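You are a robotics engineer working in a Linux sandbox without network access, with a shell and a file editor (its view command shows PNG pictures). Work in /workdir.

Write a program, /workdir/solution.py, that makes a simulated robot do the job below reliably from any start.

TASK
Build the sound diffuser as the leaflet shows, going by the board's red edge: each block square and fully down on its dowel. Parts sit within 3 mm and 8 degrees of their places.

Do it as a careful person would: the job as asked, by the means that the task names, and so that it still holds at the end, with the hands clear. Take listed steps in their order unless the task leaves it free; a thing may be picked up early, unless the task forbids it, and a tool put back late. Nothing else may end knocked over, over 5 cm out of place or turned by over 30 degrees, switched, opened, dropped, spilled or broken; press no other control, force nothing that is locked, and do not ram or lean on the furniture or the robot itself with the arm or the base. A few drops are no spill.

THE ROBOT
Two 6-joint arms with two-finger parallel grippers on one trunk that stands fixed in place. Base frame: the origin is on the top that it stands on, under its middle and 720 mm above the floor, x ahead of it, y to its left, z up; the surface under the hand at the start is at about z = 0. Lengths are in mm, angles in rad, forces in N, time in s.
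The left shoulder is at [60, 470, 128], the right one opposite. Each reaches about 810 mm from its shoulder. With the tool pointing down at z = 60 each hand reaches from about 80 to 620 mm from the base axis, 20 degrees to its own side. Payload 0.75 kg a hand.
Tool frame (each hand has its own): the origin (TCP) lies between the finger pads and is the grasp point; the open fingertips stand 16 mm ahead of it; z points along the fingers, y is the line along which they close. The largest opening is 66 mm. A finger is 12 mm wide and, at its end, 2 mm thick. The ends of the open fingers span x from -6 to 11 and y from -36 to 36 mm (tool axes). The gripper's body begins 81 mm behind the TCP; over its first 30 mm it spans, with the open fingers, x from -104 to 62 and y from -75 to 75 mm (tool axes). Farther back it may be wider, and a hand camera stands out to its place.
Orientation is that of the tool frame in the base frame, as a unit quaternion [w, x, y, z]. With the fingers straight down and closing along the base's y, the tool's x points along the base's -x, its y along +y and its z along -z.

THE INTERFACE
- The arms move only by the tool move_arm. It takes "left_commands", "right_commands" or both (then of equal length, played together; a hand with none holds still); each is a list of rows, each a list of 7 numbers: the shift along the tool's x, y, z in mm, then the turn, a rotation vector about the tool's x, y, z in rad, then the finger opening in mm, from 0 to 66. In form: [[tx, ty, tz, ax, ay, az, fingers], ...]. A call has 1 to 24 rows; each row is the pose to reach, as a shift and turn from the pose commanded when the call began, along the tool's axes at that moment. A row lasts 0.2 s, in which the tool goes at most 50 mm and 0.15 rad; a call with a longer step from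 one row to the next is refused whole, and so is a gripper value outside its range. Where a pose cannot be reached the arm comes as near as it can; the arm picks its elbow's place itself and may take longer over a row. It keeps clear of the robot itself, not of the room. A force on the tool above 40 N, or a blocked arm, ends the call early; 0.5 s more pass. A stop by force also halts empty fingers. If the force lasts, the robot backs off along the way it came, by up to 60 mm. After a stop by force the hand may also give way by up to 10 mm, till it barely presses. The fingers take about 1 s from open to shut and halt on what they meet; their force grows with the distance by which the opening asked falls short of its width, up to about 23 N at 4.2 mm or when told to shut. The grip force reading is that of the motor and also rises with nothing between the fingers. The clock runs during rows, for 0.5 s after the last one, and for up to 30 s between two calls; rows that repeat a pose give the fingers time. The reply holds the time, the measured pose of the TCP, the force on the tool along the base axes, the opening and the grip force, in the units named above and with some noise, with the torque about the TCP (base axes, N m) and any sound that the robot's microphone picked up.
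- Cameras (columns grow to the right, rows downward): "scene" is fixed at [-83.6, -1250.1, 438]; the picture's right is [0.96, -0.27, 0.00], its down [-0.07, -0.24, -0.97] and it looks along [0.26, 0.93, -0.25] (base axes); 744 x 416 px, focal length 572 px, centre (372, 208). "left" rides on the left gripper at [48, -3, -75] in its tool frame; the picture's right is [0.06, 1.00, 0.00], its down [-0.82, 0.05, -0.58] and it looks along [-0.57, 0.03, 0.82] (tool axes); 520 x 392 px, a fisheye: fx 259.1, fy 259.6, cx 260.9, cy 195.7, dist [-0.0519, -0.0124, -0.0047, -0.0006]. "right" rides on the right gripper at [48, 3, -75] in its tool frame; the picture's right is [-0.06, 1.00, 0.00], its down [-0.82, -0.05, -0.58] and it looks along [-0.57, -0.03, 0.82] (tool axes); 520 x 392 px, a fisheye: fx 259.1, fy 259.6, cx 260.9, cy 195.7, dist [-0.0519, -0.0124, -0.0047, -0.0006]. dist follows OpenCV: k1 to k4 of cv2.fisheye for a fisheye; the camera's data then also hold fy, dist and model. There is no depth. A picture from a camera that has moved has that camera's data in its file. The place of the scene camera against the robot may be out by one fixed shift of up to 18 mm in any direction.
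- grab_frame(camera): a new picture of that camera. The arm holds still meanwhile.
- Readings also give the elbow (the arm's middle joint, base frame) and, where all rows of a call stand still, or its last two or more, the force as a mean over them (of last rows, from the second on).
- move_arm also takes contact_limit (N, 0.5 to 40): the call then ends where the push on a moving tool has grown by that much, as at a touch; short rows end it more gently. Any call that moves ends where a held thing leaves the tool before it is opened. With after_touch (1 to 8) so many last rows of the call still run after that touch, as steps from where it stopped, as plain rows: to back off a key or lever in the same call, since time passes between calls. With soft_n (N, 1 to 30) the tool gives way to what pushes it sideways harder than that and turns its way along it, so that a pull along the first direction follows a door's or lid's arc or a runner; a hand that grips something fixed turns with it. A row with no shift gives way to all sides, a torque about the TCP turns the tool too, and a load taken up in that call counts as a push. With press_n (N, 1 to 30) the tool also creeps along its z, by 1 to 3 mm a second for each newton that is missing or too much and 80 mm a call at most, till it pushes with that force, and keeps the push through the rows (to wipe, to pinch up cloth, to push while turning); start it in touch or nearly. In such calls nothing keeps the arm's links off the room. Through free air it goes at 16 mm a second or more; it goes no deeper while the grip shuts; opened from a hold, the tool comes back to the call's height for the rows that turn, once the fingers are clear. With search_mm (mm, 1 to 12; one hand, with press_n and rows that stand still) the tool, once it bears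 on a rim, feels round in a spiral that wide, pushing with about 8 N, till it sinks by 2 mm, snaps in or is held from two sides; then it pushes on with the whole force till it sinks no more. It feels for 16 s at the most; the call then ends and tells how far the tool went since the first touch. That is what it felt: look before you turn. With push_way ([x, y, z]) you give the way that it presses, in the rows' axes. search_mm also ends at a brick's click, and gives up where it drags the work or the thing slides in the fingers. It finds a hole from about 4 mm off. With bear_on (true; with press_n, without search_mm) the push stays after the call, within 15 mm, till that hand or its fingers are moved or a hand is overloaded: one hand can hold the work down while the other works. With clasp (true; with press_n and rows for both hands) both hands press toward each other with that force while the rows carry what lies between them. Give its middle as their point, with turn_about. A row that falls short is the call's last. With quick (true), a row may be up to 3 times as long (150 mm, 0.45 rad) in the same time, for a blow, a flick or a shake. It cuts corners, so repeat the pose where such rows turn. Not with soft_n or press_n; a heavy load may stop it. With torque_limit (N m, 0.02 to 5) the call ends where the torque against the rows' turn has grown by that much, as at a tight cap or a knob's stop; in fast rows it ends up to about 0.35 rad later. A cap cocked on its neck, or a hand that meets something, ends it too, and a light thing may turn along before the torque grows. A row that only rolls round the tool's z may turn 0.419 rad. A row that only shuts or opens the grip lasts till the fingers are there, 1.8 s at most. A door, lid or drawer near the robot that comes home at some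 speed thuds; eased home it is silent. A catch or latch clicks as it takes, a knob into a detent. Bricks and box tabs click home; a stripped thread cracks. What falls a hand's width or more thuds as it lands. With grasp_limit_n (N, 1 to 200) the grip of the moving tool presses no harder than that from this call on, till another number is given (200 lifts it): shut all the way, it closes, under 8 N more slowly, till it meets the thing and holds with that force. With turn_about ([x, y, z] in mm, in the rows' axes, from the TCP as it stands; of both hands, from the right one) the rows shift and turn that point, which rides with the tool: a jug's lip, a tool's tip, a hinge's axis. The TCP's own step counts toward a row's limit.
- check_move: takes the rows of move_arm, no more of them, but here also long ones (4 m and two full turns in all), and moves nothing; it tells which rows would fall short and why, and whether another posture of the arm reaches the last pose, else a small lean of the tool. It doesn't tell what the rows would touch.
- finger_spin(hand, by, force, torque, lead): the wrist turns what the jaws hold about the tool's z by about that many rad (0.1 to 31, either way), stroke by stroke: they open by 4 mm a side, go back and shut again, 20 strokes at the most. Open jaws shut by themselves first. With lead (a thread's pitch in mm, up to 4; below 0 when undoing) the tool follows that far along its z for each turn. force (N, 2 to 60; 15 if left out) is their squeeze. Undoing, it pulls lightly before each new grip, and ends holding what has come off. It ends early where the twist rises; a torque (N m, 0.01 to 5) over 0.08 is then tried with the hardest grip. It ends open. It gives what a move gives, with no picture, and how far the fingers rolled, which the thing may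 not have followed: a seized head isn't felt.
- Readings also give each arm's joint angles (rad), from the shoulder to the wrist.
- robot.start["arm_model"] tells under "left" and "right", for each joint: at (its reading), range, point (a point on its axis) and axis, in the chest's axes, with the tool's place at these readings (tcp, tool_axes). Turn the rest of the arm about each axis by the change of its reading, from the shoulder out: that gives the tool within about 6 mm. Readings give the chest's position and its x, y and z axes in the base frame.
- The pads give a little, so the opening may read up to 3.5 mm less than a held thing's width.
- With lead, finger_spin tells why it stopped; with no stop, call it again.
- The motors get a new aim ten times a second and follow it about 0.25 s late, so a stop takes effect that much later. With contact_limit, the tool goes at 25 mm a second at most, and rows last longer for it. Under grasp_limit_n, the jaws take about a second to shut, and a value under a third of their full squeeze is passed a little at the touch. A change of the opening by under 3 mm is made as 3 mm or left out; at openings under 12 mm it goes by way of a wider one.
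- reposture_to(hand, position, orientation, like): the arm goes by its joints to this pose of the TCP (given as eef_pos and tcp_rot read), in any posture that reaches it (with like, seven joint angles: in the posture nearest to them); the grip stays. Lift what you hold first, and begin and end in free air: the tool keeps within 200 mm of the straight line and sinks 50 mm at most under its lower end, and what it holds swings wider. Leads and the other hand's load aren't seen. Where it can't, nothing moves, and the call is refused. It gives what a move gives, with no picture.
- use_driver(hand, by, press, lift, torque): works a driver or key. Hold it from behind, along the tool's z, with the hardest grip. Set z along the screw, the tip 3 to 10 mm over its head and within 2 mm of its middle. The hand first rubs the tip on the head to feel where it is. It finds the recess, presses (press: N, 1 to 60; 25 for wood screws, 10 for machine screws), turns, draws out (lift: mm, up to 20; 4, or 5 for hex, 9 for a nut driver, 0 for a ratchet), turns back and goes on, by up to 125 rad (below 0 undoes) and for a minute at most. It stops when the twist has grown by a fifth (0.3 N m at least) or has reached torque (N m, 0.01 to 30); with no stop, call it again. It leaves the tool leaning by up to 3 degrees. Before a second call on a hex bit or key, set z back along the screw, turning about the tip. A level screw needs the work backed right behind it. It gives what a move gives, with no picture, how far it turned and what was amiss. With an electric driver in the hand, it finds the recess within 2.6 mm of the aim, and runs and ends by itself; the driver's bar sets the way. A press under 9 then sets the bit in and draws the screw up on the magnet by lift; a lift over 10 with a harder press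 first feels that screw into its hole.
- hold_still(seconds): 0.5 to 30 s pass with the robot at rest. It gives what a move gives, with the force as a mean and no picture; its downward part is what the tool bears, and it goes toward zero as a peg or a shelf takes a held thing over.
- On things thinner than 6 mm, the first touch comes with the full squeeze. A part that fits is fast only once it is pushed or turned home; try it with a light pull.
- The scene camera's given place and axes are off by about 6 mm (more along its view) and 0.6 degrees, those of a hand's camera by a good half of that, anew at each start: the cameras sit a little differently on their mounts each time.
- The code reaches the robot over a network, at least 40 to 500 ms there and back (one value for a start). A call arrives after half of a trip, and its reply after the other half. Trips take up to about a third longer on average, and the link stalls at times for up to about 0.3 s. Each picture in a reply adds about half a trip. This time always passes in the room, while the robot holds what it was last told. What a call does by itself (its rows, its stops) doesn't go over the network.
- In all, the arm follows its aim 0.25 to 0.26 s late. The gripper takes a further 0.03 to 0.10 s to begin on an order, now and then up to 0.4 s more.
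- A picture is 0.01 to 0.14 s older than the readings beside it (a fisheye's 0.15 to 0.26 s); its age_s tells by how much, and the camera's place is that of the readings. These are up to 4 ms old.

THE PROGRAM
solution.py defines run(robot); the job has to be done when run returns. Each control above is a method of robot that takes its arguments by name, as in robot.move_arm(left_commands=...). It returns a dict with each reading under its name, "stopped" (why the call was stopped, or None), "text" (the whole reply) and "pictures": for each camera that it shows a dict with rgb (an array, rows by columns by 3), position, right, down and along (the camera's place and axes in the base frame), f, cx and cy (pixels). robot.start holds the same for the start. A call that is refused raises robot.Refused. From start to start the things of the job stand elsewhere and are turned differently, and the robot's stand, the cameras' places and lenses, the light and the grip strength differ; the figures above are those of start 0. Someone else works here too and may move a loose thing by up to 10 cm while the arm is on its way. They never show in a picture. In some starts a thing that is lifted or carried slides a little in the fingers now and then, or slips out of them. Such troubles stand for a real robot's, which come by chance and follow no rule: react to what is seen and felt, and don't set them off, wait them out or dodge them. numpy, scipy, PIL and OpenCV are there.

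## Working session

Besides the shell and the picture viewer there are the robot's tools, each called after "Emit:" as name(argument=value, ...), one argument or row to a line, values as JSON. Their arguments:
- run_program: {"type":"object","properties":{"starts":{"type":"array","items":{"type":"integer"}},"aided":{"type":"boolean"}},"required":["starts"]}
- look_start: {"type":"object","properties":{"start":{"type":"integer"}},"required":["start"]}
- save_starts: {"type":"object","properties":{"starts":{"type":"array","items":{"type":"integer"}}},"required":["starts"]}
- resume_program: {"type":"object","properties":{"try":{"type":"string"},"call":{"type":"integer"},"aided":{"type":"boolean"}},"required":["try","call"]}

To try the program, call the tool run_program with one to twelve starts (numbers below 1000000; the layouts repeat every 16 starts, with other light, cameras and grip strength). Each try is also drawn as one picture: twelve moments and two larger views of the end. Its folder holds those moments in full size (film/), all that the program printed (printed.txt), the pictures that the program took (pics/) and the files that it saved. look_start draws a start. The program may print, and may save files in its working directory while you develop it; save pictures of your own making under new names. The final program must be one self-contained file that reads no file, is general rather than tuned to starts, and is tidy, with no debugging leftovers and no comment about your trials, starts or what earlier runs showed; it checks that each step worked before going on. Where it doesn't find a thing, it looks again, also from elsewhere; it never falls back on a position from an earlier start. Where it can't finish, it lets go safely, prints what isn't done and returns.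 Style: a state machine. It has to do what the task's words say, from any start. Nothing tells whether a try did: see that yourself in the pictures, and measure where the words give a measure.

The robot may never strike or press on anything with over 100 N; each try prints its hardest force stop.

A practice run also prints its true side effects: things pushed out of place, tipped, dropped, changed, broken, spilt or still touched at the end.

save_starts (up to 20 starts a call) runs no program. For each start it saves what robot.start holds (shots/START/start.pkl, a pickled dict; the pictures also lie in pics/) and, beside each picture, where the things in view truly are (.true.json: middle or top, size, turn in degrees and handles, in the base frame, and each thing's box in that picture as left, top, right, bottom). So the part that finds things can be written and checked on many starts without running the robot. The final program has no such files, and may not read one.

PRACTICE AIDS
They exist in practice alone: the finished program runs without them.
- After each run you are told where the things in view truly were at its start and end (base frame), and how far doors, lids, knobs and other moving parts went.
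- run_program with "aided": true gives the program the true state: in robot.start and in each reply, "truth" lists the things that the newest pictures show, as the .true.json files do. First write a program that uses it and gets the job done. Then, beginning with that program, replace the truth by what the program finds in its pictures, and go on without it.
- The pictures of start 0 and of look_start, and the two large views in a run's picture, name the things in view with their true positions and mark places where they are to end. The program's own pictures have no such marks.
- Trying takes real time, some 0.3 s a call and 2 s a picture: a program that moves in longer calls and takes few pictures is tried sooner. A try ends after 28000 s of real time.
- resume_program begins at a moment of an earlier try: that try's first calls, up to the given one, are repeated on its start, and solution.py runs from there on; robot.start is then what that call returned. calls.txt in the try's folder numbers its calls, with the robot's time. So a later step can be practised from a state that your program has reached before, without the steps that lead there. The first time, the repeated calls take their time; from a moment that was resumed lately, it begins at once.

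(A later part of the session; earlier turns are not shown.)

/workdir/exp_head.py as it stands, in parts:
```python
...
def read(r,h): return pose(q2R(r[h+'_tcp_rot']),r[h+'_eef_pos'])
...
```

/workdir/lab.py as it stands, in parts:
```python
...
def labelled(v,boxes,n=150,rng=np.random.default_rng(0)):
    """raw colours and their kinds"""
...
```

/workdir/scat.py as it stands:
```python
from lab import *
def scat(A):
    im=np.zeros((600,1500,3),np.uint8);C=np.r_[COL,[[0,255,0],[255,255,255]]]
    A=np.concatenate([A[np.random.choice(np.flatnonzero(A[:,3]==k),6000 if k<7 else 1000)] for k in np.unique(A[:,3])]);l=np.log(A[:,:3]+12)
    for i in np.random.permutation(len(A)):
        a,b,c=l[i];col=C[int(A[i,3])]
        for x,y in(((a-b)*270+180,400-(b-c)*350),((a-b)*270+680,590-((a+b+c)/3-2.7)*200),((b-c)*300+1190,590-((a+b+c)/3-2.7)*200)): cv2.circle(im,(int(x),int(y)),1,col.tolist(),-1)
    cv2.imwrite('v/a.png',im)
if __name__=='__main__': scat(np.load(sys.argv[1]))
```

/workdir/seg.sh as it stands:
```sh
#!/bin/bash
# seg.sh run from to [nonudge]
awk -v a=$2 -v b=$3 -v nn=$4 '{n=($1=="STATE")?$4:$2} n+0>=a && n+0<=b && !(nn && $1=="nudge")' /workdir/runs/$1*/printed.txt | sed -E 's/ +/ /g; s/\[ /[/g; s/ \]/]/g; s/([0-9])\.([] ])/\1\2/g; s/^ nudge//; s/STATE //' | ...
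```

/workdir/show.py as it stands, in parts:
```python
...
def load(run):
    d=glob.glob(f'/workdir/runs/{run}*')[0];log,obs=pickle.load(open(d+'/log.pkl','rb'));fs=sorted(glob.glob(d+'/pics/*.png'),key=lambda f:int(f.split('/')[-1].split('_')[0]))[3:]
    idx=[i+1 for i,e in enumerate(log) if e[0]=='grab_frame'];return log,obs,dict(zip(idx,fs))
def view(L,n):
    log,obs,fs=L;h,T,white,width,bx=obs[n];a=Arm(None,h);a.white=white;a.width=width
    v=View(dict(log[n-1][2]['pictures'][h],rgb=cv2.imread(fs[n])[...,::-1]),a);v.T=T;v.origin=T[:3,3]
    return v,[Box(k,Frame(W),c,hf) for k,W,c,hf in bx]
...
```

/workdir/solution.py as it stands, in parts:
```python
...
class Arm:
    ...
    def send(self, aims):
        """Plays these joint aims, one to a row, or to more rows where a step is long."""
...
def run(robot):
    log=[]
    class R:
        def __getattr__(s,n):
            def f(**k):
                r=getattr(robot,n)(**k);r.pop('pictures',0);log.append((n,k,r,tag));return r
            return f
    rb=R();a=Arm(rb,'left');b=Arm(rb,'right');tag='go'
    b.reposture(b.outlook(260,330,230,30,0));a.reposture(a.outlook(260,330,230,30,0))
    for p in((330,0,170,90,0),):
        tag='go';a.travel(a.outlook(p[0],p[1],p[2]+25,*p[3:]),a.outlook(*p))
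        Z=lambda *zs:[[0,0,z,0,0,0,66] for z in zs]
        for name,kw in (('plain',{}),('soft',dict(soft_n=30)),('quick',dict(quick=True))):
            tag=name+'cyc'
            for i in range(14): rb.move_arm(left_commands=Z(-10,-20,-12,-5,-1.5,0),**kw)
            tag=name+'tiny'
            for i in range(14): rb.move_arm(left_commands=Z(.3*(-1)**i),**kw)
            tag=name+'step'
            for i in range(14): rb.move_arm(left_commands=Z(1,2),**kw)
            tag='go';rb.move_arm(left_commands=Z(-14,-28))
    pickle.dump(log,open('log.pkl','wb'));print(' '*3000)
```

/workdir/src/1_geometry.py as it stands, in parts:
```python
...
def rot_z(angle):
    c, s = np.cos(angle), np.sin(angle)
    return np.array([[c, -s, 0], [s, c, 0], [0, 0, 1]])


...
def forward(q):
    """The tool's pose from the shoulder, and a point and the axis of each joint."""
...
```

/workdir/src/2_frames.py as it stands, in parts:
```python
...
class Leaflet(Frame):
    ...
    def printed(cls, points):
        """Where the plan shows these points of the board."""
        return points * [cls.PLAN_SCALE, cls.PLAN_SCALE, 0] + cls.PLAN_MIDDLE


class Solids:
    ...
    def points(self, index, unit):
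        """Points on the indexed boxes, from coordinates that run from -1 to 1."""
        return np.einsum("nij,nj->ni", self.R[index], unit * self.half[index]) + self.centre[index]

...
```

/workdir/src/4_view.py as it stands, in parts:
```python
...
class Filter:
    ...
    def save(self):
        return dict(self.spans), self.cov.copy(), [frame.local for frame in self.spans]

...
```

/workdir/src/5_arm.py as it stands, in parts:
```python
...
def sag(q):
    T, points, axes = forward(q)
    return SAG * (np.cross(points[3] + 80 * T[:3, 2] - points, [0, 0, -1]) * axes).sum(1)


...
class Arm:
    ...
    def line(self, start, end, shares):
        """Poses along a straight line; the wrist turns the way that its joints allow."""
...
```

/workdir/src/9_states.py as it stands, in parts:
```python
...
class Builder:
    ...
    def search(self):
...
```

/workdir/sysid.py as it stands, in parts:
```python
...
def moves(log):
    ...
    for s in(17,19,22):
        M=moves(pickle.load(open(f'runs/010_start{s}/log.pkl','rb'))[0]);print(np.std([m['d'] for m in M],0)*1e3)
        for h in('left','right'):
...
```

Emit:
run_program(
  starts=[22],
  aided=true,
)

```text
start 22: the program ran to its end; ended at 195 s after 132 calls; force stops 0; side effects: none; picture: runs/012_start22/film.png
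truly, at the start (base frame, mm): diffuser block middle [180.0, 299.0, 15.0], turned -9.0 degrees; diffuser block middle [277.0, -100.0, 15.0], turned -178.0 degrees; diffuser block middle [265.0, -160.0, 15.0], turned -94.0 degrees; diffuser block middle [246.0, 279.0, 15.0], turned -114.0 degrees; diffuser block middle [203.0, 53.0, 28.0], turned -80.0 degrees; diffuser block middle [329.0, 354.0, 28.0], turned -93.0 degrees; diffuser block middle [113.0, 200.0, 28.0], turned -71.0 degrees; diffuser block middle [196.0, -95.0, 28.0], turned -61.0 degrees; diffuser block middle [312.0, -277.0, 28.0], turned 89.0 degrees; diffuser block middle [351.0, 263.0, 40.0], turned -99.0 degrees; diffuser block middle [391.0, 436.0, 40.0], turned -85.0 degrees; diffuser block middle [518.0, 419.0, 40.0], turned 103.0 degrees; diffuser block middle [367.0, -181.0, 40.0], turned -162.0 degrees; diffuser block middle [443.0, 260.0, 40.0], turned 26.0 degrees; diffuser block middle [422.0, -299.0, 53.0], turned 23.0 degrees; diffuser block middle [398.0, -116.0, 53.0], turned -108.0 degrees
truly, at the end (base frame, mm): diffuser block middle [180.0, 299.0, 15.0], turned -9.0 degrees; diffuser block middle [277.0, -100.0, 15.0], turned -178.0 degrees; diffuser block middle [265.0, -160.0, 15.0], turned -94.0 degrees; diffuser block middle [246.0, 279.0, 15.0], turned -114.0 degrees; diffuser block middle [203.0, 53.0, 28.0], turned -80.0 degrees; diffuser block middle [329.0, 354.0, 28.0], turned -93.0 degrees; diffuser block middle [113.0, 200.0, 28.0], turned -71.0 degrees; diffuser block middle [196.0, -95.0, 28.0], turned -61.0 degrees; diffuser block middle [312.0, -277.0, 28.0], turned 89.0 degrees; diffuser block middle [351.0, 263.0, 40.0], turned -99.0 degrees; diffuser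 block middle [391.0, 436.0, 40.0], turned -85.0 degrees; diffuser block middle [518.0, 419.0, 40.0], turned 103.0 degrees; diffuser block middle [367.0, -181.0, 40.0], turned -162.0 degrees; diffuser block middle [443.0, 260.0, 40.0], turned 26.0 degrees; diffuser block middle [422.0, -299.0, 53.0], turned 23.0 degrees; diffuser block middle [398.0, -116.0, 53.0], turned -108.0 degrees
```

```bash
cd /workdir && cat > t25.py <<'E'
from sysid import *
np.set_printoptions(precision=1)
log=pickle.load(open(sorted(glob.glob('runs/012*/log.pkl'))[-1],'rb'));M=moves([e[:3] for e in log])
for tag,g in itertools.groupby(M,key=lambda m:log[m['i']-1][3]):
    if tag=='go': continue
    g=list(g);Q=np.array([m['a']+sag(m['q'])-m['q'] for m in g])*1e3;P=np.array([m['p']-forward(m['a'])[0][:3,3]-[60,470,128] for m in g])
    print(tag,'lag',Q.mean(0),'sd',Q.std(0),'p sd',P.std(0),'\n  q2',Q[:,2].round().astype(int),'q4',Q[:,4].round().astype(int),'z',P[:,2])
E
OMP_NUM_THREADS=1 python t25.py | sed -E 's/ +/ /g'
```

```text
plaincyc lag [ -1.8 -18. 9.5 -1. -2.7 1.5] sd [0.6 2.3 5. 0.3 2.6 0.4] p sd [0.4 0.3 1.1] 
 q2 [11 7 22 10 3 8 8 6 15 8 5 5 10 16] q4 [-4 -1 -9 -3 1 -3 -1 0 -5 -2 -1 0 -2 -7] z [-21.3 -21.7 -17.7 -20.7 -21.3 -19.5 -21.8 -21.9 -20.5 -20.9 -21. -20. -21.2 -21.5]
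plaintiny lag [ -0.9 -15.1 5.6 -1. -2.5 0.1] sd [0.3 2.2 3. 0.2 2.2 0.2] p sd [0.2 0.3 0.6] 
 q2 [15 5 6 4 6 3 5 5 7 5 7 5 5 1] q4 [-6 -1 -2 -1 -2 0 -2 -4 -5 -4 -5 -4 -1 2] z [-20.9 -21.3 -20.9 -21.1 -20.6 -20.8 -20.5 -20.5 -20. -19.9 -19.3 -19.4 -19.4 -19.8]
plainstep lag [ -0.4 -17. 9. -1. -3.3 0. ] sd [0.2 1.9 3.8 0.3 2.1 0.1] p sd [0.3 0.4 1.3] 
 q2 [14 5 9 6 10 15 9 12 4 1 8 7 14 11] q4 [-6 -1 -4 0 -3 -6 -2 -4 -1 -1 -3 -3 -8 -4] z [-17.6 -20.7 -20.7 -21.3 -20.3 -20.1 -22.2 -21.6 -21.8 -21.5 -19.7 -20.3 -18.2 -19.7]
softcyc lag [ -0. -13.5 -0.2 -1.2 2.8 0.2] sd [0.2 1.3 2.7 0.3 1.2 0.1] p sd [0.2 0.2 0.9] 
 q2 [-4 2 -2 5 2 -2 -4 -2 -1 3 1 1 -4 2] q4 [5 1 3 2 3 3 3 3 2 1 3 3 5 1] z [-20.6 -20.3 -22. -20.2 -21.4 -22.2 -22. -21.3 -21.2 -19.7 -21.8 -21.8 -22.1 -19.7]
softtiny lag [-0. -9.3 -4.4 -1.6 4.6 -1. ] sd [0.1 1.7 2.1 0.4 0.8 0.3] p sd [0.2 0.2 0.5] 
 q2 [ 1 -4 -2 -4 -2 -4 -4 -6 -4 -6 -4 -7 -6 -7] q4 [4 5 4 5 3 5 4 5 4 5 4 6 4 6] z [-20.5 -21. -20.5 -20.6 -20.2 -20.3 -19.9 -20.1 -19.7 -19.9 -19.5 -19.8 -19.4 -19.6]
softstep lag [ -0.3 -13.4 -0.6 -1.3 2.8 -0.6] sd [0.3 1.6 2.5 0.3 1.2 0.6] p sd [0.2 0.4 0.9] 
 q2 [-3 -1 -1 2 1 -4 -4 -1 -1 5 2 -4 1 1] q4 [3 2 4 2 2 4 5 3 2 0 2 4 3 2] z [-19.5 -19.9 -21. -21.2 -21.8 -22.8 -22.1 -21.6 -21.7 -20.3 -21.3 -22.2 -21.1 -21.2]
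quickcyc lag [ -0.3 -13.3 0.6 -1.4 2.4 -2.3] sd [0.2 3.9 6.8 0.4 3.3 0.1] p sd [0.3 0.4 1.6] 
 q2 [ 1 9 9 1 5 -6 6 6 -10 -3 -3 1 7 -15] q4 [ 3 -1 -1 2 0 6 -2 1 7 3 5 3 -1 10] z [-17. -21.8 -21.4 -21.5 -20.6 -22.7 -19. -22. -21.8 -19.5 -22.7 -20.9 -19. -22.1]
quicktiny lag [ -0.3 -5.5 -13.1 -1.3 7.2 -2.3] sd [0.2 1.2 2.3 0.4 3. 0.1] p sd [0.1 0.3 1.1] 
 q2 [-14 -16 -16 -18 -12 -14 -11 -13 -11 -12 -10 -12 -11 -13] q4 [11 12 11 12 4 6 4 5 4 6 4 8 7 8] z [-22.2 -22.4 -21.9 -22.1 -20.9 -20.9 -20.2 -20.3 -19.8 -19.9 -19.4 -19.6 -19.2 -19.4]
quickstep lag [ -0.3 -12.1 -1.6 -1.3 2.5 -2.3] sd [0.2 2.7 4.5 0.4 2.6 0.1] p sd [0.2 0.2 1.4] 
 q2 [ -1 -1 -10 -7 -7 -7 4 -2 1 4 -3 1 2 4] q4 [-2 3 6 6 5 5 0 4 1 0 4 1 1 0] z [-17.3 -18.4 -21.9 -21.6 -22.3 -21.8 -19.5 -21.8 -21.5 -20.7 -22.4 -20.9 -21.1 -20.6]
```

```bash
cd /workdir && cat > t26.py <<'E'
import re,glob,sys,numpy as np
num=lambda s:[float(x) for x in s.split()]
for d in sorted(glob.glob(f'runs/{sys.argv[1]}*')):
    H=[];o=''
    for l in open(d+'/printed.txt'):
        m=re.search(r'nudge (\d+) z (\S+) was \[(.*?)\] now \[(.*?)\].*F \[(.*?)\]',l)
        if m: n=num(m[4]);H.append((float(m[2])+n[2]-17.8,n[0],n[1],num(m[5])[2],int(m[1])))
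        if 'STATE back_off' in l: o+=' %d:%.0f,%.0f,%.0f(F%.0f)'%(H[-1][4],H[-3][0],H[-2][0],H[-1][0],H[-1][3])
    print(d,o)
E
python t26.py 010; ./seg.sh 010_start17 863 890 | cut -c1-125 | tail -14;  ./seg.sh 010_start19 1309 1330 | cut -c1-125 | tail -9
```

```text
runs/010_start17  240:19,18,17(F-2) 352:34,30,30(F4) 540:32,34,36(F-1) 612:52,47,41(F0) 634:42,40,37(F1) 728:77,74,73(F3) 813:81,81,80(F3)
runs/010_start18 
runs/010_start19  143:17,13,11(F4) 156:13,12,12(F8) 165:15,13,12(F6) 179:16,14,12(F3) 263:15,13,10(F3) 366:21,17,15(F0) 505:14,13,11(F-0) 564:29,29,27(F1) 672:13,12,11(F5) 790:40,39,38(F1) 812:38,38,37(F-0) 859:27,28,26(F1) 886:16,13,13(F-1) 907:15,13,11(F2) 931:13,13,13(F3) 1021:54,49,45(F1) 1104:52,47,41(F0) 1136:20,20,22(F-1) 1177:76,71,66(F1) 1195:68,64,64(F2) 1230:52,51,47(F1) 1240:54,51,45(F2) 1275:36,30,30(F4)
runs/010_start22  114:16,13,11(F2) 128:16,13,12(F1) 139:18,19,20(F-1) 187:18,13,12(F2) 337:17,15,15(F12) 398:14,12,12(F5) 494:29,27,27(F1) 508:17,15,13(F2) 525:18,14,16(F-1) 539:20,21,20(F1) 660:35,33,31(F2) 682:17,15,13(F2) 778:85,81,81(F1) 792:66,63,63(F0) 838:22,22,22(F1) 850:27,25,23(F1) 928:34,30,30(F1) 944:32,30,30(F4) 960:32,30,30(F3) 993:29,26,26(F2) 1018:35,32,32(F2) 1085:84,80,80(F4) 1118:76,69,68(F2) 1150:56,55,53(F3) 1163:59,55,54(F2) 1208:15,13,13(F1) 1252:84,82,80(F4) 1285:74,66,64(F2) 1307:85,84,86(F-4) 1315:84,81,81(F0) 1328:80,81,81(F4) 1351:85,81,81(F10) 1384:56,53,51(F1) 1395:58,58,57(F0) 1445:20,20,18(F-0) 1461:15,13,14(F-1) 1471:19,19,18(F0)
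approach call 863 t 1372.0 left brown at [394.3 237.2 0] -> (3, 1) cost 1.7 tilt 10 depth 15
 obs 866 all 0.86 board 0.85 block 0.87/70 at [394 237.5 0] bd [346.9 -2.6 -0.7]
 obs 868 all 0.88 board 0.87 block 0.87/93 at [394.1 237.8 0] bd [346.9 -2.6 -0.7]
grasp call 868 t 1382.8 
 870 z 90.0 was [-0.1 -0.2 3.1] now [0.5 -0.2 -0.1 0 -0.7 -0] da [0 0 12.1 3.2 -19.1 -6.9] lag [8.3 6.2 8 -6.3 -1.3 -1.6] F [
lift call 871 t 1389.3 
 obs 873 all 0.95 board 0.91 block 0.98/83 inhand [-1.8 0.2 -1.2 0.2 1.2 0] err [-13.6 203.7 8.8 0.7 0.7 95.5] bd [346.9 -2.6
carry call 873 t 1391.5 
align call 875 t 1399.9 
 obs 876 all 0.74 board 0.78 block 0.57/83 inhand [-1.7 0.1 -1.3 0.2 1 0.1] err [0.9 -0.6 87.8 0.1 0.5 -0.1] bd [346.8 -2.7 -
 obs 876 all 0.65 board 0.79 block 0.28/78 inhand [0.7 0 11 0.3 0.1 -0] err [0.5 -1.9 75.3 -0.8 0.7 0] bd [346.8 -2.7 -0.7]
lost call 876 t 1399.9 
choose call 878 t 1404.7 
search call 878 t 1404.7 
lift call 1317 t 1588.0 
 obs 1319 all 0.90 board 0.00 block 0.86/64 inhand [-1.5 -0 1.8 0 1.2 0] err [26.4 -269.9 6.8 -1.8 -1.7 -125.7] bd [342 -1.2 
carry call 1319 t 1589.8 
align call 1321 t 1598.5 
 obs 1322 all 0.79 board 0.85 block 0.56/63 inhand [-1.7 -0 2 -0 1.2 0] err [-0.1 2.2 88.2 -0.5 -0 0] bd [342.1 -1.3 -0.7]
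 obs 1322 all 0.57 board 0.65 block 0.07/45 inhand [1.6 -0 31.7 0 -2.1 0.1] err [2.9 2 59.8 -0.4 3.4 -0] bd [342.1 -1.3 -0.7]
lost call 1322 t 1598.5 
choose call 1324 t 1601.9 
search call 1324 t 1601.9 
```

```bash
cd /workdir && OMP_NUM_THREADS=1 python show.py 010_start19 roc 1322 93
```

```text
(no output)
```

View /workdir/v/a.png

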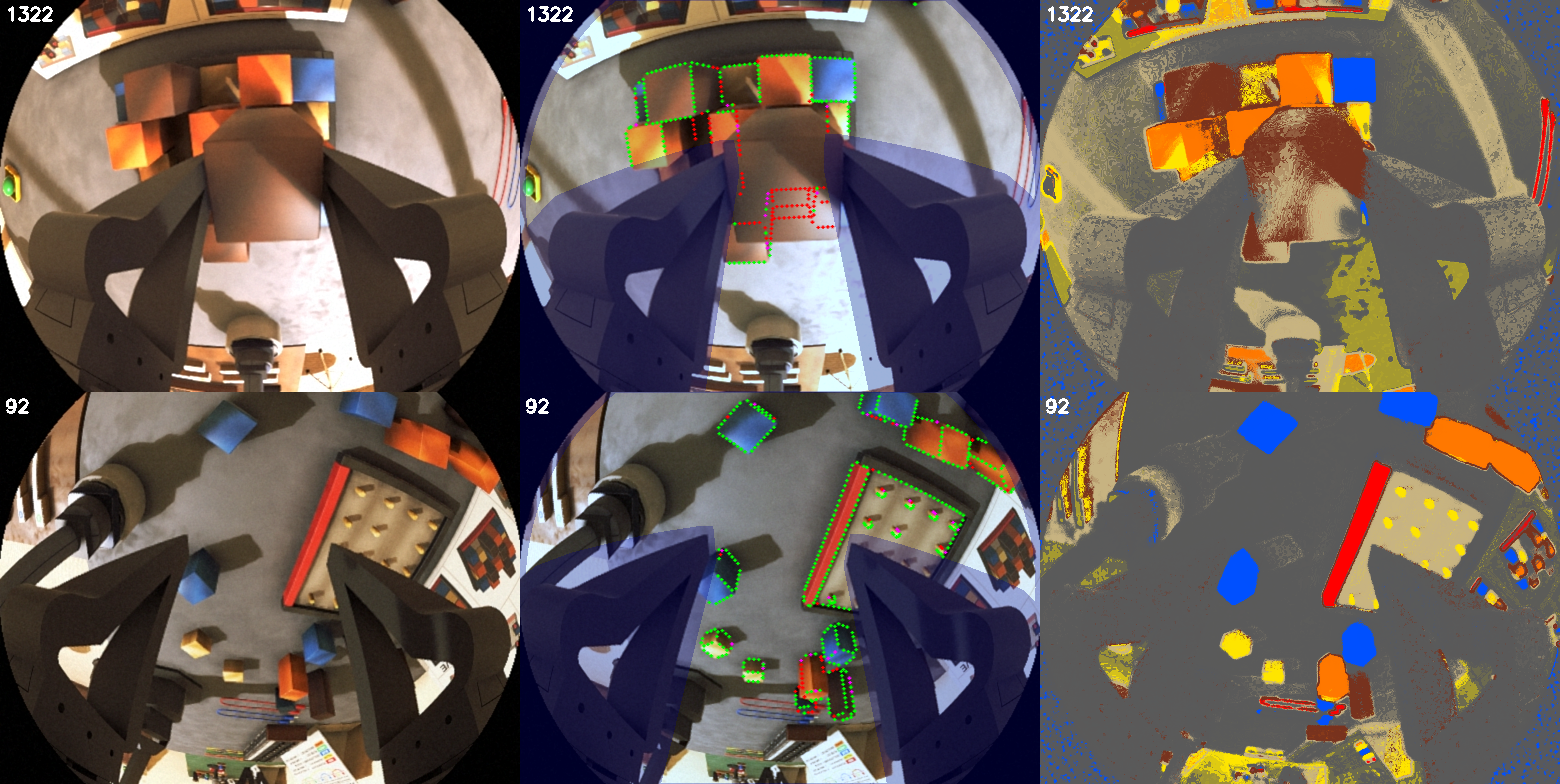

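```bash
cd /workdir && ./seg.sh 010_start19 62 67 1; ./seg.sh 010_start19 94 97 1; ./seg.sh 010_start19 586 591 1;./seg.sh 010_start19 618 620 1; ./seg.sh 010_start17 84 89 1; ./seg.sh 010_start17 116 117 1
```

```text
choose call 62 t 102.5 
approach call 62 t 102.5 left yellow at [98.1 187 -0] -> (1, 0) cost 2.9 tilt -12 depth 6
 obs 65 all 0.67 board 0.68 block 0.00/62 at [98.1 187 -0] bd [341.6 -2.4 -0.8]
choose call 65 t 117.6 
search call 65 t 117.6 
choose call 94 t 166.0 
approach call 94 t 166.0 left yellow at [169.4 196.2 0] -> (1, 0) cost 2.9 tilt -12 depth 6
 obs 96 all 0.84 board 0.70 block 0.97/62 at [169.5 196.5 0] bd [341.6 -2.3 -0.8]
 obs 586 all 0.86 board 0.83 block 0.99/74 seating [0.7 -0.3 0.1 0.3] bd [341.8 -1.6 -0.9]
choose call 586 t 753.8 
approach call 586 t 753.8 right orange at [317.4 -262.8 -0] -> (1, 4) cost 1.3 tilt -12 depth 15
 obs 589 all 0.57 board 0.86 block 0.06/62 at [316.5 -260.8 -0] bd [341.9 -1.5 -0.8]
choose call 589 t 762.5 
search call 589 t 762.5 
choose call 618 t 812.2 
approach call 618 t 812.2 right orange at [315.2 -264.9 0] -> (1, 4) cost 1.2 tilt 0 depth 15
 obs 620 all 0.84 board 0.77 block 0.98/65 at [315.2 -264.9 0] bd [342.1 -1.4 -0.9]
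 obs 84 all 0.83 board 0.78 block 0.84/75 seating [0.1 -0.7 0.4 0] bd [346.9 -2.2 -0.8]
choose call 84 t 170.0 
approach call 84 t 170.0 left yellow at [280.3 320.8 0] -> (1, 0) cost 2.9 tilt 0 depth 6
 obs 87 all 0.74 board 0.63 block 0.03/64 at [280.3 320.8 0] bd [347 -2.1 -0.8]
choose call 87 t 177.9 
search call 87 t 177.9 
choose call 116 t 237.4 
approach call 116 t 237.4 left yellow at [185.2 191.4 0] -> (1, 0) cost 2.9 tilt -12 depth 6
```

```bash
cd /workdir && cat > t27.py <<'E'
from sysid import *
from scipy.optimize import least_squares
D=[]
for s in(17,19,22):
    M=moves(pickle.load(open(f'runs/010_start{s}/log.pkl','rb'))[0])
    z={int(l.split()[1]):float(l.split()[3]) for l in open(f'runs/010_start{s}/printed.txt') if 'nudge' in l}
    for h in('left','right'):
        L=[]
        for m in M:
            if m['h']!=h: continue
            F,p,ax=forward(m['q']);J=np.cross(ax,F[:3,3]-[0,0,60]-p).T;J=rot_z(-m['q'][0])@J
            L.append((m['a']+sag(m['q'])-m['q0'],m['a']+sag(m['q'])-m['q'],J,z.get(m['i'],0)>33,m['a']-m['a0'],m['q']))
        D.append([np.array(x) for x in zip(*L)])
def sim(P,D=D):
    s,f,k,c=P.reshape(4,6);E=[];Q=[]
    for X,Y,J,use,da,q in D:
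        X=X*1e3;Y=Y*1e3;b=c.copy();e=np.zeros_like(X)
        for i in range(len(X)):
            e[i]=Y[i]-b-np.clip(s*(X[i]-b),-f,f);b+=k*np.clip(e[i],-6,6)*use[i]+(c-b)*(.03 if use[i] else .1)
        E.append(np.c_[np.einsum('nij,nj->ni',J,e)*1e-3,e][use]);Q.append(q[use])
    sim.q=np.concatenate(Q);return np.concatenate(E)
P=np.array([[1,1,1,1,1,1],[6,13,9,2.5,3,6.5],[.2]*6,[0,-4,0,0,0,0]],float).ravel()
rms=lambda E:1.25*np.abs(E).mean(0)
print(rms(sim(P)))
r=least_squares(lambda p:(sim(p)*[2,2,.7,.1,.1,.1,.1,.1,.3]).ravel(),P,loss='soft_l1',max_nfev=12,x_scale=np.repeat([.1,1,.1,1],6))
print(r.x.reshape(4,6));E=sim(r.x);print(rms(E))
for lo,hi in((0,.8),(.8,1),(1,1.2),(1.2,1.5),(1.5,3)): k=(sim.q[:,2]>lo)&(sim.q[:,2]<=hi);print(lo,k.sum(),rms(E[k]))
E
cat > collect.py <<'E'
from show import *
def collect(run,last=10**9,step=1):
    L=load(run);D=[];d=glob.glob(f'runs/{run}*')[0]
    ok={int(l.split()[1]):float(l.split()[3])>.6 and float(l.split()[7].split('/')[0])>.45 for l in open(d+'/printed.txt') if l.startswith('   obs')}
    for n in [n for n in ok if ok[n] and n<last][::step]:
        v,bx=view(L,n);x=labelled(v,bx);x[:,:3]/=v.arm.white;D.append(x)
    return np.concatenate(D)
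if __name__=='__main__':
    A=np.concatenate([collect(a.split(':')[0],int((a+':99999').split(':')[1])) for a in sys.argv[2:]]);A=A[np.random.permutation(len(A))[:200000]];np.save(sys.argv[1],A);print(np.bincount(A[:,3].astype(int)))
E
export OMP_NUM_THREADS=1; (python collect.py lab3.npy 010_start17:875 010_start19:1321 010_start22 && python scat.py lab3.npy) & python t27.py; wait
```

```text
[0.9  0.6  1.1  0.36 1.44 3.26 2.39 4.27 1.31]
[[ 0.96  0.93  0.68  0.64  0.22  0.78]
 [ 5.17 14.12  8.84  2.45  2.36  5.56]
 [ 0.54  0.17  0.17  0.12  0.11  0.12]
 [-0.06 -5.53 -0.96 -0.62  1.02 -0.11]]
[0.78 0.59 0.98 0.35 1.28 3.23 2.38 4.21 1.27]
0 234 [0.96 0.58 1.43 0.32 2.05 5.09 2.24 5.15 1.17]
0.8 740 [0.81 0.56 1.13 0.32 1.29 3.74 2.28 4.6  1.1 ]
1 401 [0.76 0.63 0.86 0.33 1.04 2.83 2.53 4.18 1.45]
1.2 526 [0.72 0.6  0.79 0.35 1.14 2.48 2.38 3.7  1.25]
1.5 205 [0.68 0.6  0.69 0.53 1.2  2.02 2.62 3.06 1.65]
[22903 28682 30708 23479  6002 21737 64355  2134]
```

View /workdir/v/a.png

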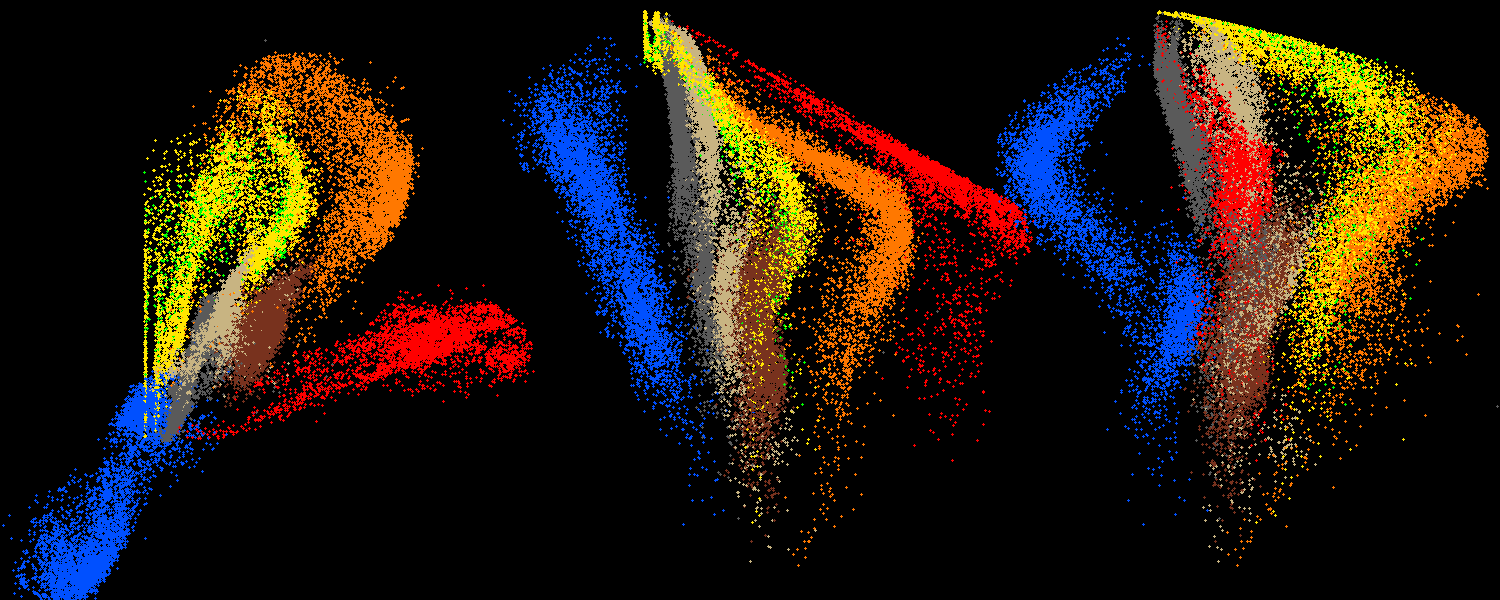

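```bash
cd /workdir && cat > t28.py <<'E'
from sysid import *
R=[];im=np.zeros((900,1500,3),np.uint8)
for s in(17,19,22):
    M=moves(pickle.load(open(f'runs/010_start{s}/log.pkl','rb'))[0])
    z={int(l.split()[1]):float(l.split()[3]) for l in open(f'runs/010_start{s}/printed.txt') if 'nudge' in l}
    R+=[(m,p) for p,m in zip(M,M[1:]) if z.get(m['i'],0)>34 and p['h']==m['h'] and p['i'] in z]
g=lambda f:np.array([f(m,p) for m,p in R])*1e3
da=g(lambda m,p:m['a']-m['a0']);dq=g(lambda m,p:m['q']-m['q0']);lag=g(lambda m,p:m['a']+sag(m['q'])-m['q']);l0=g(lambda m,p:p['a']+sag(p['q'])-p['q']);a=g(lambda m,p:m['a']);q=g(lambda m,p:m['q'])
for j in range(6):
    best=sorted(((abs(np.mean((lag[:,j]-lag[:,j].mean())*np.exp(2j*np.pi*a[:,j]*f))),1/f) for f in np.arange(.02,.8,.00005)),reverse=True);print(j,np.round(best[0],3),np.round(best[200],2))
k=np.abs(dq[:,3])>1.5;print(np.histogram(np.abs(dq[:,3]),np.arange(0,14))[0],np.histogram(np.abs(dq[:,4]),np.arange(0,20))[0])
for j in(3,4):
  for r,(x,y) in enumerate(((da[:,j],dq[:,j]),(da[:,j]+l0[:,j],dq[:,j]),(dq[:,j],lag[:,j]))):
    ox,oy=250+500*r,225+450*(j-3);cv2.line(im,(ox,oy-200),(ox,oy+200),(90,90,90));cv2.line(im,(ox-200,oy),(ox+200,oy),(90,90,90))
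    for u,v in zip(x,y):
        if abs(u)<16 and abs(v)<15: cv2.circle(im,(int(ox+14*u),int(oy-14*v)),1,(0,255,255),-1)
cv2.imwrite('v/a.png',im)
E
OMP_NUM_THREADS=1 python t28.py
```

```text
0 [0.8  1.82] [0.63 1.49]
1 [1.4  3.34] [1.22 3.25]
2 [0.65 8.28] [0.51 1.43]
3 [ 0.52 38.02] [ 0.32 20.14]
4 [ 0.31 31.95] [0.25 5.36]
5 [ 0.61 48.19] [ 0.43 11.12]
[639 229 181 178 139 133 121 104  84  74  33  21  18] [203 143 137 127 125 113 113 105 103  91 101  69  86  55  52  37  43  37  29]
```

View /workdir/v/a.png

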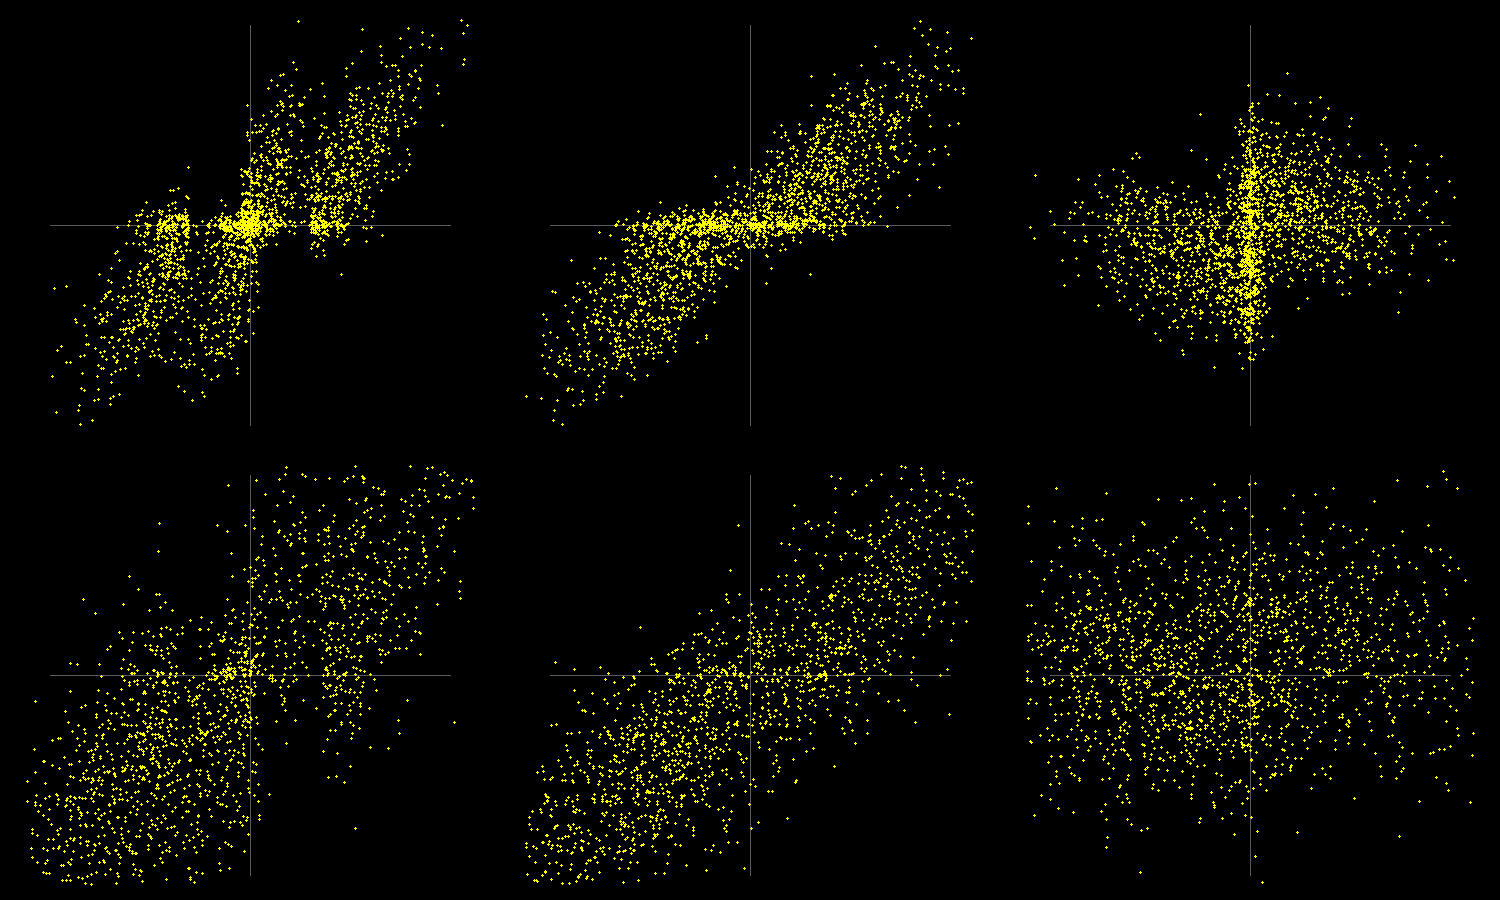

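```bash
cd /workdir && python - <<'E'
s=open('solution.py').read();i=s.index("        Z=lambda");j=s.index("    pickle.dump")
s=s[:i]+'''        for j in (3,4):
            e=np.eye(6)[j]*1e-3;a0=a.aim.copy()
            tag='ramp%d'%j
            for i in range(26): a.send([a.aim+e])
            tag='ramp3x%d'%j
            for i in range(16): a.send([a.aim-1.5*e,a.aim-3*e])
            tag='alt%d'%j
            for i in range(14): a.send([a0+8*e*(-1)**i])
            tag='wig%d'%j
            for i in range(14): a.send([a0+12*e*(-1)**i,a0-8*e*(-1)**i,a0])
'''+s[j:]
s=s.replace("(330,0,170,90,0)","(330,70,140,90,0)")
open('solution.py','w').write(s)
E
```

```text
(no output)
```

Emit:
run_program(
  starts=[22],
  aided=true,
)

```text
start 22: the program ran to its end; ended at 173 s after 143 calls; force stops 0; side effects: none; picture: runs/013_start22/film.png
truly, at the start (base frame, mm): diffuser block middle [180.0, 299.0, 15.0], turned -9.0 degrees; diffuser block middle [277.0, -100.0, 15.0], turned -178.0 degrees; diffuser block middle [265.0, -160.0, 15.0], turned -94.0 degrees; diffuser block middle [246.0, 279.0, 15.0], turned -114.0 degrees; diffuser block middle [203.0, 53.0, 28.0], turned -80.0 degrees; diffuser block middle [329.0, 354.0, 28.0], turned -93.0 degrees; diffuser block middle [113.0, 200.0, 28.0], turned -71.0 degrees; diffuser block middle [196.0, -95.0, 28.0], turned -61.0 degrees; diffuser block middle [312.0, -277.0, 28.0], turned 89.0 degrees; diffuser block middle [351.0, 263.0, 40.0], turned -99.0 degrees; diffuser block middle [391.0, 436.0, 40.0], turned -85.0 degrees; diffuser block middle [518.0, 419.0, 40.0], turned 103.0 degrees; diffuser block middle [367.0, -181.0, 40.0], turned -162.0 degrees; diffuser block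 middle [443.0, 260.0, 40.0], turned 26.0 degrees; diffuser block middle [422.0, -299.0, 53.0], turned 23.0 degrees; diffuser block middle [398.0, -116.0, 53.0], turned -108.0 degrees
truly, at the end (base frame, mm): diffuser block middle [180.0, 299.0, 15.0], turned -9.0 degrees; diffuser block middle [277.0, -100.0, 15.0], turned -178.0 degrees; diffuser block middle [265.0, -160.0, 15.0], turned -94.0 degrees; diffuser block middle [246.0, 279.0, 15.0], turned -114.0 degrees; diffuser block middle [203.0, 53.0, 28.0], turned -80.0 degrees; diffuser block middle [329.0, 354.0, 28.0], turned -93.0 degrees; diffuser block middle [113.0, 200.0, 28.0], turned -71.0 degrees; diffuser block middle [196.0, -95.0, 28.0], turned -61.0 degrees; diffuser block middle [312.0, -277.0, 28.0], turned 89.0 degrees; diffuser block middle [351.0, 263.0, 40.0], turned -99.0 degrees; diffuser block middle [391.0, 436.0, 40.0], turned -85.0 degrees; diffuser block middle [518.0, 419.0, 40.0], turned 103.0 degrees; diffuser block middle [367.0, -181.0, 40.0], turned -162.0 degrees; diffuser block middle [443.0, 260.0, 40.0], turned 26.0 degrees; diffuser block middle [422.0, -299.0, 53.0], turned 23.0 degrees; diffuser block middle [398.0, -116.0, 53.0], turned -108.0 degrees
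```

```bash
cd /workdir && cat > t25.py <<'E'
from sysid import *
np.set_printoptions(precision=1)
log=pickle.load(open(sorted(glob.glob('runs/013*/log.pkl'))[-1],'rb'));M=moves([e[:3] for e in log])
for tag,g in itertools.groupby(M,key=lambda m:log[m['i']-1][3]):
    if tag=='go': continue
    j=int(tag[-1]);g=list(g);Q=np.array([m['a']+sag(m['q'])-m['q'] for m in g])*1e3;P=np.array([m['q']-m['q0'] for m in g])*1e3
    print(tag,'sd',Q.std(0),'\n lag',Q[:,j],'\n dq',P[:,j])
E
OMP_NUM_THREADS=1 python t25.py | sed -E 's/ +/ /g'
```

```text
ramp3 sd [0.3 2.1 2.7 1.8 3.5 3. ] 
 lag [-1.6 -0.4 0.5 1. 1.9 3.1 4.1 1.4 2.4 4.4 1. 1.7 2.7 0.2 1.3 1.6 2.6 3.6 3.6 4.6 5.5 6.5 1.7 1.2 1.6 2.4] 
 dq [ 0.3 -0.2 0.1 0.5 0.1 -0.2 -0. 3.7 -0. -0.9 4.3 0.3 0. 3.5 -0.2 0.8 -0. -0. 1. 0. 0. 0. 5.8 1.5 0.6 0.2]
ramp3x3 sd [0.4 0.3 3. 2.4 3.2 0.4] 
 lag [-0.8 -4.2 -5.9 -6.8 -0.8 -3.7 -6.6 -8.7 -0.9 -3.9 -6.9 -2.4 -3. -5.9 -1.8 -4. ] 
 dq [ 0.2 0.4 -1.3 -2. -8.9 -0.2 -0.1 -1. -10.7 -0. -0. -7.4 -2.4 -0.1 -7. -0.8]
alt3 sd [0.3 0.3 1. 4.2 3.2 0.4] 
 lag [ 0.9 -4.9 3.5 -5.4 3.3 -5.9 -1.2 -5.3 -0.9 -6.4 5.8 -5.4 3.4 -5.1] 
 dq [ 24.8 -10.1 7.5 -7. 7.2 -6.8 11.2 -11.8 11.5 -10.4 3.7 -4.7 7.1 -7.4]
wig3 sd [0.2 0.2 0.5 1.7 2.5 0.2] 
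 lag [ 2.7 -1.5 -2.7 -3. -1.4 -2.7 -0.1 -4.7 -0.5 -1.5 -1.5 -3.7 -1.5 -2.8] 
 dq [ 0.2 4.1 1.2 0.2 -1.5 1.2 -2.5 4.5 -4.2 1. 0. 2.2 -2.2 1.3]
ramp4 sd [0.5 0.3 1. 1.1 2.8 0.2] 
 lag [ 3.4 5.2 6.2 8.2 3.2 3.2 4.2 5.9 6.2 7.1 8.3 9.3 10.2 -0.3 2.6 5.1 6.1 7.1 8.2 10.5 6.9 7.3 8.3 9.3 10.3 11.2] 
 dq [-0.6 -0.8 0. -1. 6. 0.9 0. -0.6 0.6 0.1 -0.2 0. 0.1 11.4 -1.9 -1.5 0. -0. -0.1 -1.3 4.5 0.6 -0.1 0. 0. 0.2]
ramp3x4 sd [0.3 0.3 0.8 0.3 3.1 0.5] 
 lag [ 6.2 3.2 0.2 6.9 3.9 0.8 6. 1.8 -1.2 4.3 -0.5 -3.5 5.7 2. 7.2 4.4] 
 dq [ 2. 0. 0. -9.6 0. 0.1 -8.1 1.2 -0. -8.4 1.8 0. -12. 0.7 -8.1 -0.3]
alt4 sd [0.4 0.3 0.6 1.8 4.7 0.2] 
 lag [ 9.9 1.2 9.4 0.7 11.1 2.4 10.8 -2.9 5.1 -1.6 1.9 2.1 9.3 1.1] 
 dq [ 24.3 -7.2 7.7 -7.3 5.5 -7.1 7.5 -2.3 7.8 -9.2 12.3 -16. 8.7 -7.7]
wig4 sd [0.3 0.4 0.6 1.2 4. 0.2] 
 lag [12.4 3.3 10.1 10.3 7.8 8.2 6.8 1.7 10.8 4.7 13.2 1.5 1.3 3.2] 
 dq [-3.3 9. -6.8 -0.2 2.5 -0.4 1.4 5.1 -9. 6. -8.4 11.5 0.3 -1.9]
```

```bash
cd /workdir && python - <<'E'
s=open('solution.py').read();i=s.index("        for j in (3,4):");j=s.index("    pickle.dump")
s=s[:i]+'''        def Z(t=0,first=0): return [[0,0,z,0,t*(k>=first),0,66] for k,z in enumerate((-12,-24,-14,-6,-2,0))]
        for i in range(12):
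            tag='go';rb.move_arm(left_commands=[[0,0,0,0,t,0,66] for t in (.012,-.008,0)])
            tag='after';rb.move_arm(left_commands=Z())
        for name,t,first,kw in (('pure',0,0,{}),('eps',1e-9,0,{}),('const',.003,0,{}),('last',.003,5,{}),('lastsoft',.003,5,dict(soft_n=30)),('lastbig',.03,5,{})):
            tag=name
            for i in range(12): rb.move_arm(left_commands=Z(t*(-1)**i,first),**kw)
        tag='xramp'
        for i in range(20): rb.move_arm(left_commands=[[.7,0,0,0,0,0,66]])
        tag='yramp'
        for i in range(20): rb.move_arm(left_commands=[[0,.7,0,0,0,0,66]])
'''+s[j:]
open('solution.py','w').write(s)
E
```

```text
(no output)
```

Emit:
run_program(
  starts=[22],
  aided=true,
)

```text
start 22: the program ran to its end; ended at 239 s after 139 calls; force stops 0; side effects: none; picture: runs/014_start22/film.png
truly, at the start (base frame, mm): diffuser block middle [180.0, 299.0, 15.0], turned -9.0 degrees; diffuser block middle [277.0, -100.0, 15.0], turned -178.0 degrees; diffuser block middle [265.0, -160.0, 15.0], turned -94.0 degrees; diffuser block middle [246.0, 279.0, 15.0], turned -114.0 degrees; diffuser block middle [203.0, 53.0, 28.0], turned -80.0 degrees; diffuser block middle [329.0, 354.0, 28.0], turned -93.0 degrees; diffuser block middle [113.0, 200.0, 28.0], turned -71.0 degrees; diffuser block middle [196.0, -95.0, 28.0], turned -61.0 degrees; diffuser block middle [312.0, -277.0, 28.0], turned 89.0 degrees; diffuser block middle [351.0, 263.0, 40.0], turned -99.0 degrees; diffuser block middle [391.0, 436.0, 40.0], turned -85.0 degrees; diffuser block middle [518.0, 419.0, 40.0], turned 103.0 degrees; diffuser block middle [367.0, -181.0, 40.0], turned -162.0 degrees; diffuser block middle [443.0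, 260.0, 40.0], turned 26.0 degrees; diffuser block middle [422.0, -299.0, 53.0], turned 23.0 degrees; diffuser block middle [398.0, -116.0, 53.0], turned -108.0 degrees
truly, at the end (base frame, mm): diffuser block middle [180.0, 299.0, 15.0], turned -9.0 degrees; diffuser block middle [277.0, -100.0, 15.0], turned -178.0 degrees; diffuser block middle [265.0, -160.0, 15.0], turned -94.0 degrees; diffuser block middle [246.0, 279.0, 15.0], turned -114.0 degrees; diffuser block middle [203.0, 53.0, 28.0], turned -80.0 degrees; diffuser block middle [329.0, 354.0, 28.0], turned -93.0 degrees; diffuser block middle [113.0, 200.0, 28.0], turned -71.0 degrees; diffuser block middle [196.0, -95.0, 28.0], turned -61.0 degrees; diffuser block middle [312.0, -277.0, 28.0], turned 89.0 degrees; diffuser block middle [351.0, 263.0, 40.0], turned -99.0 degrees; diffuser block middle [391.0, 436.0, 40.0], turned -85.0 degrees; diffuser block middle [518.0, 419.0, 40.0], turned 103.0 degrees; diffuser block middle [367.0, -181.0, 40.0], turned -162.0 degrees; diffuser block middle [443.0, 260.0, 40.0], turned 26.0 degrees; diffuser block middle [422.0, -299.0, 53.0], turned 23.0 degrees; diffuser block middle [398.0, -116.0, 53.0], turned -108.0 degrees
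```

```bash
cd /workdir && cat > t25.py <<'E'
from sysid import *
np.set_printoptions(precision=1)
log=pickle.load(open(sorted(glob.glob('runs/014*/log.pkl'))[-1],'rb'));M=moves([e[:3] for e in log])
for tag,g in itertools.groupby([m for m in M if log[m['i']-1][3]!='go'],key=lambda m:log[m['i']-1][3]):
    g=list(g);Q=np.array([m['a']+sag(m['q'])-m['q'] for m in g])*1e3;P=np.array([m['p']-forward(m['a'])[0][:3,3]-[60,470,128] for m in g])
    print(tag,'sd',Q.std(0),P.std(0),'lag4',Q[:,4].round())
    if 'ramp' in tag: print(' x',P[:,0],'\n y',P[:,1])
E
OMP_NUM_THREADS=1 python t25.py | sed -E 's/ +/ /g'
```

```text
after sd [0.8 1.2 3.8 1.8 3. 1.7] [0.5 0.4 1.1] lag4 [-0. -8. -2. -4. -4. 2. -5. -0. -0. -2. -8. -5.]
pure sd [0.2 0.5 3.6 0.2 2. 0.1] [0.3 0.4 1.1] lag4 [-2. -2. -2. -5. 4. -3. -4. -2. -2. -4. -0. -3.]
eps sd [0.3 0.2 3.1 0.5 1.7 0.4] [0.3 0.4 0.9] lag4 [-3. -2. -3. 0. -2. 0. 0. -1. -2. -5. -4. -4.]
const sd [0.4 1. 3.4 1. 2.7 0.5] [0.3 0.3 1. ] lag4 [-4. -4. -4. -6. 1. -7. 1. -3. -4. -2. 1. -6.]
last sd [0.4 0.9 3.4 0.9 2.6 0.8] [0.2 0.4 0.8] lag4 [-1. -5. 0. -4. 2. -5. 0. -5. -2. -2. 2. -5.]
lastsoft sd [0.4 0.9 1.5 0.9 1.8 0.4] [0.1 0.1 0.4] lag4 [-2. -5. -2. -7. -0. -5. -2. -3. -3. -6. -2. -4.]
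lastbig sd [4.1 9.9 8.7 3.4 2.8 5.3] [0.6 2.1 2.3] lag4 [-2. -7. 1. -2. 2. -2. -2. -5. -1. -6. -1. -6.]
xramp sd [0.7 1.6 1.4 0.3 1. 0.8] [0.3 0.3 0.7] lag4 [-4. -3. -4. -5. -4. -2. -3. -5. -4. -5. -2. -2. -4. -3. -3. -3. -4. -5. -2. -3.]
 x [-1.1 -1.1 -1.1 -0.9 -0.9 -0.8 -0.8 -0.8 -0.7 -0.7 -1.3 -1.1 -1.3 -1.6 -1.4 -1.6 -1.7 -0.9 -1.2 -1.2] 
 y [-0.2 -0.1 -0.7 -0.7 -0.4 -0.2 -0.3 -0.1 -0.3 -0.9 -0.7 -0.7 -1. -0.6 -0.6 -0.7 -0.9 -0.3 -0.7 -1.3]
yramp sd [0.7 7.9 4.2 0.4 1. 0.8] [0.7 0.8 2.8] lag4 [-2. -1. -0. 0. 1. 1. 1. -1. -0. 1. -1. -1. -0. -1. -1. -1. -2. -2. -1. 0.]
 x [-1.2 -1.6 -2. -2.5 -2.7 -2.7 -3.3 -3. -3.5 -3.7 -3.4 -3.1 -3.6 -3. -3.5 -3.8 -3.8 -3.4 -3.8 -3.5] 
 y [0.1 0.4 0.6 0.7 1.1 2. 1.9 2.7 2.6 2.3 2.2 2.1 1.9 2.8 2.6 2.2 2.1 2.2 2.2 2.7]
```

```bash
cd /workdir && cp runs/013_start22/solution.py solution.py && python - <<'E'
s=open('solution.py').read()
s=s.replace("r=getattr(robot,n)(**k);","r=getattr(robot,n)(**k,**({} if tag=='go' else dict(soft_n=30)));")
s=s.replace("range(26)","range(20)").replace("range(16): a.send","range(12): a.send").replace("range(14): a.send","range(10): a.send")
open('solution.py','w').write(s)
E
```

```text
(no output)
```

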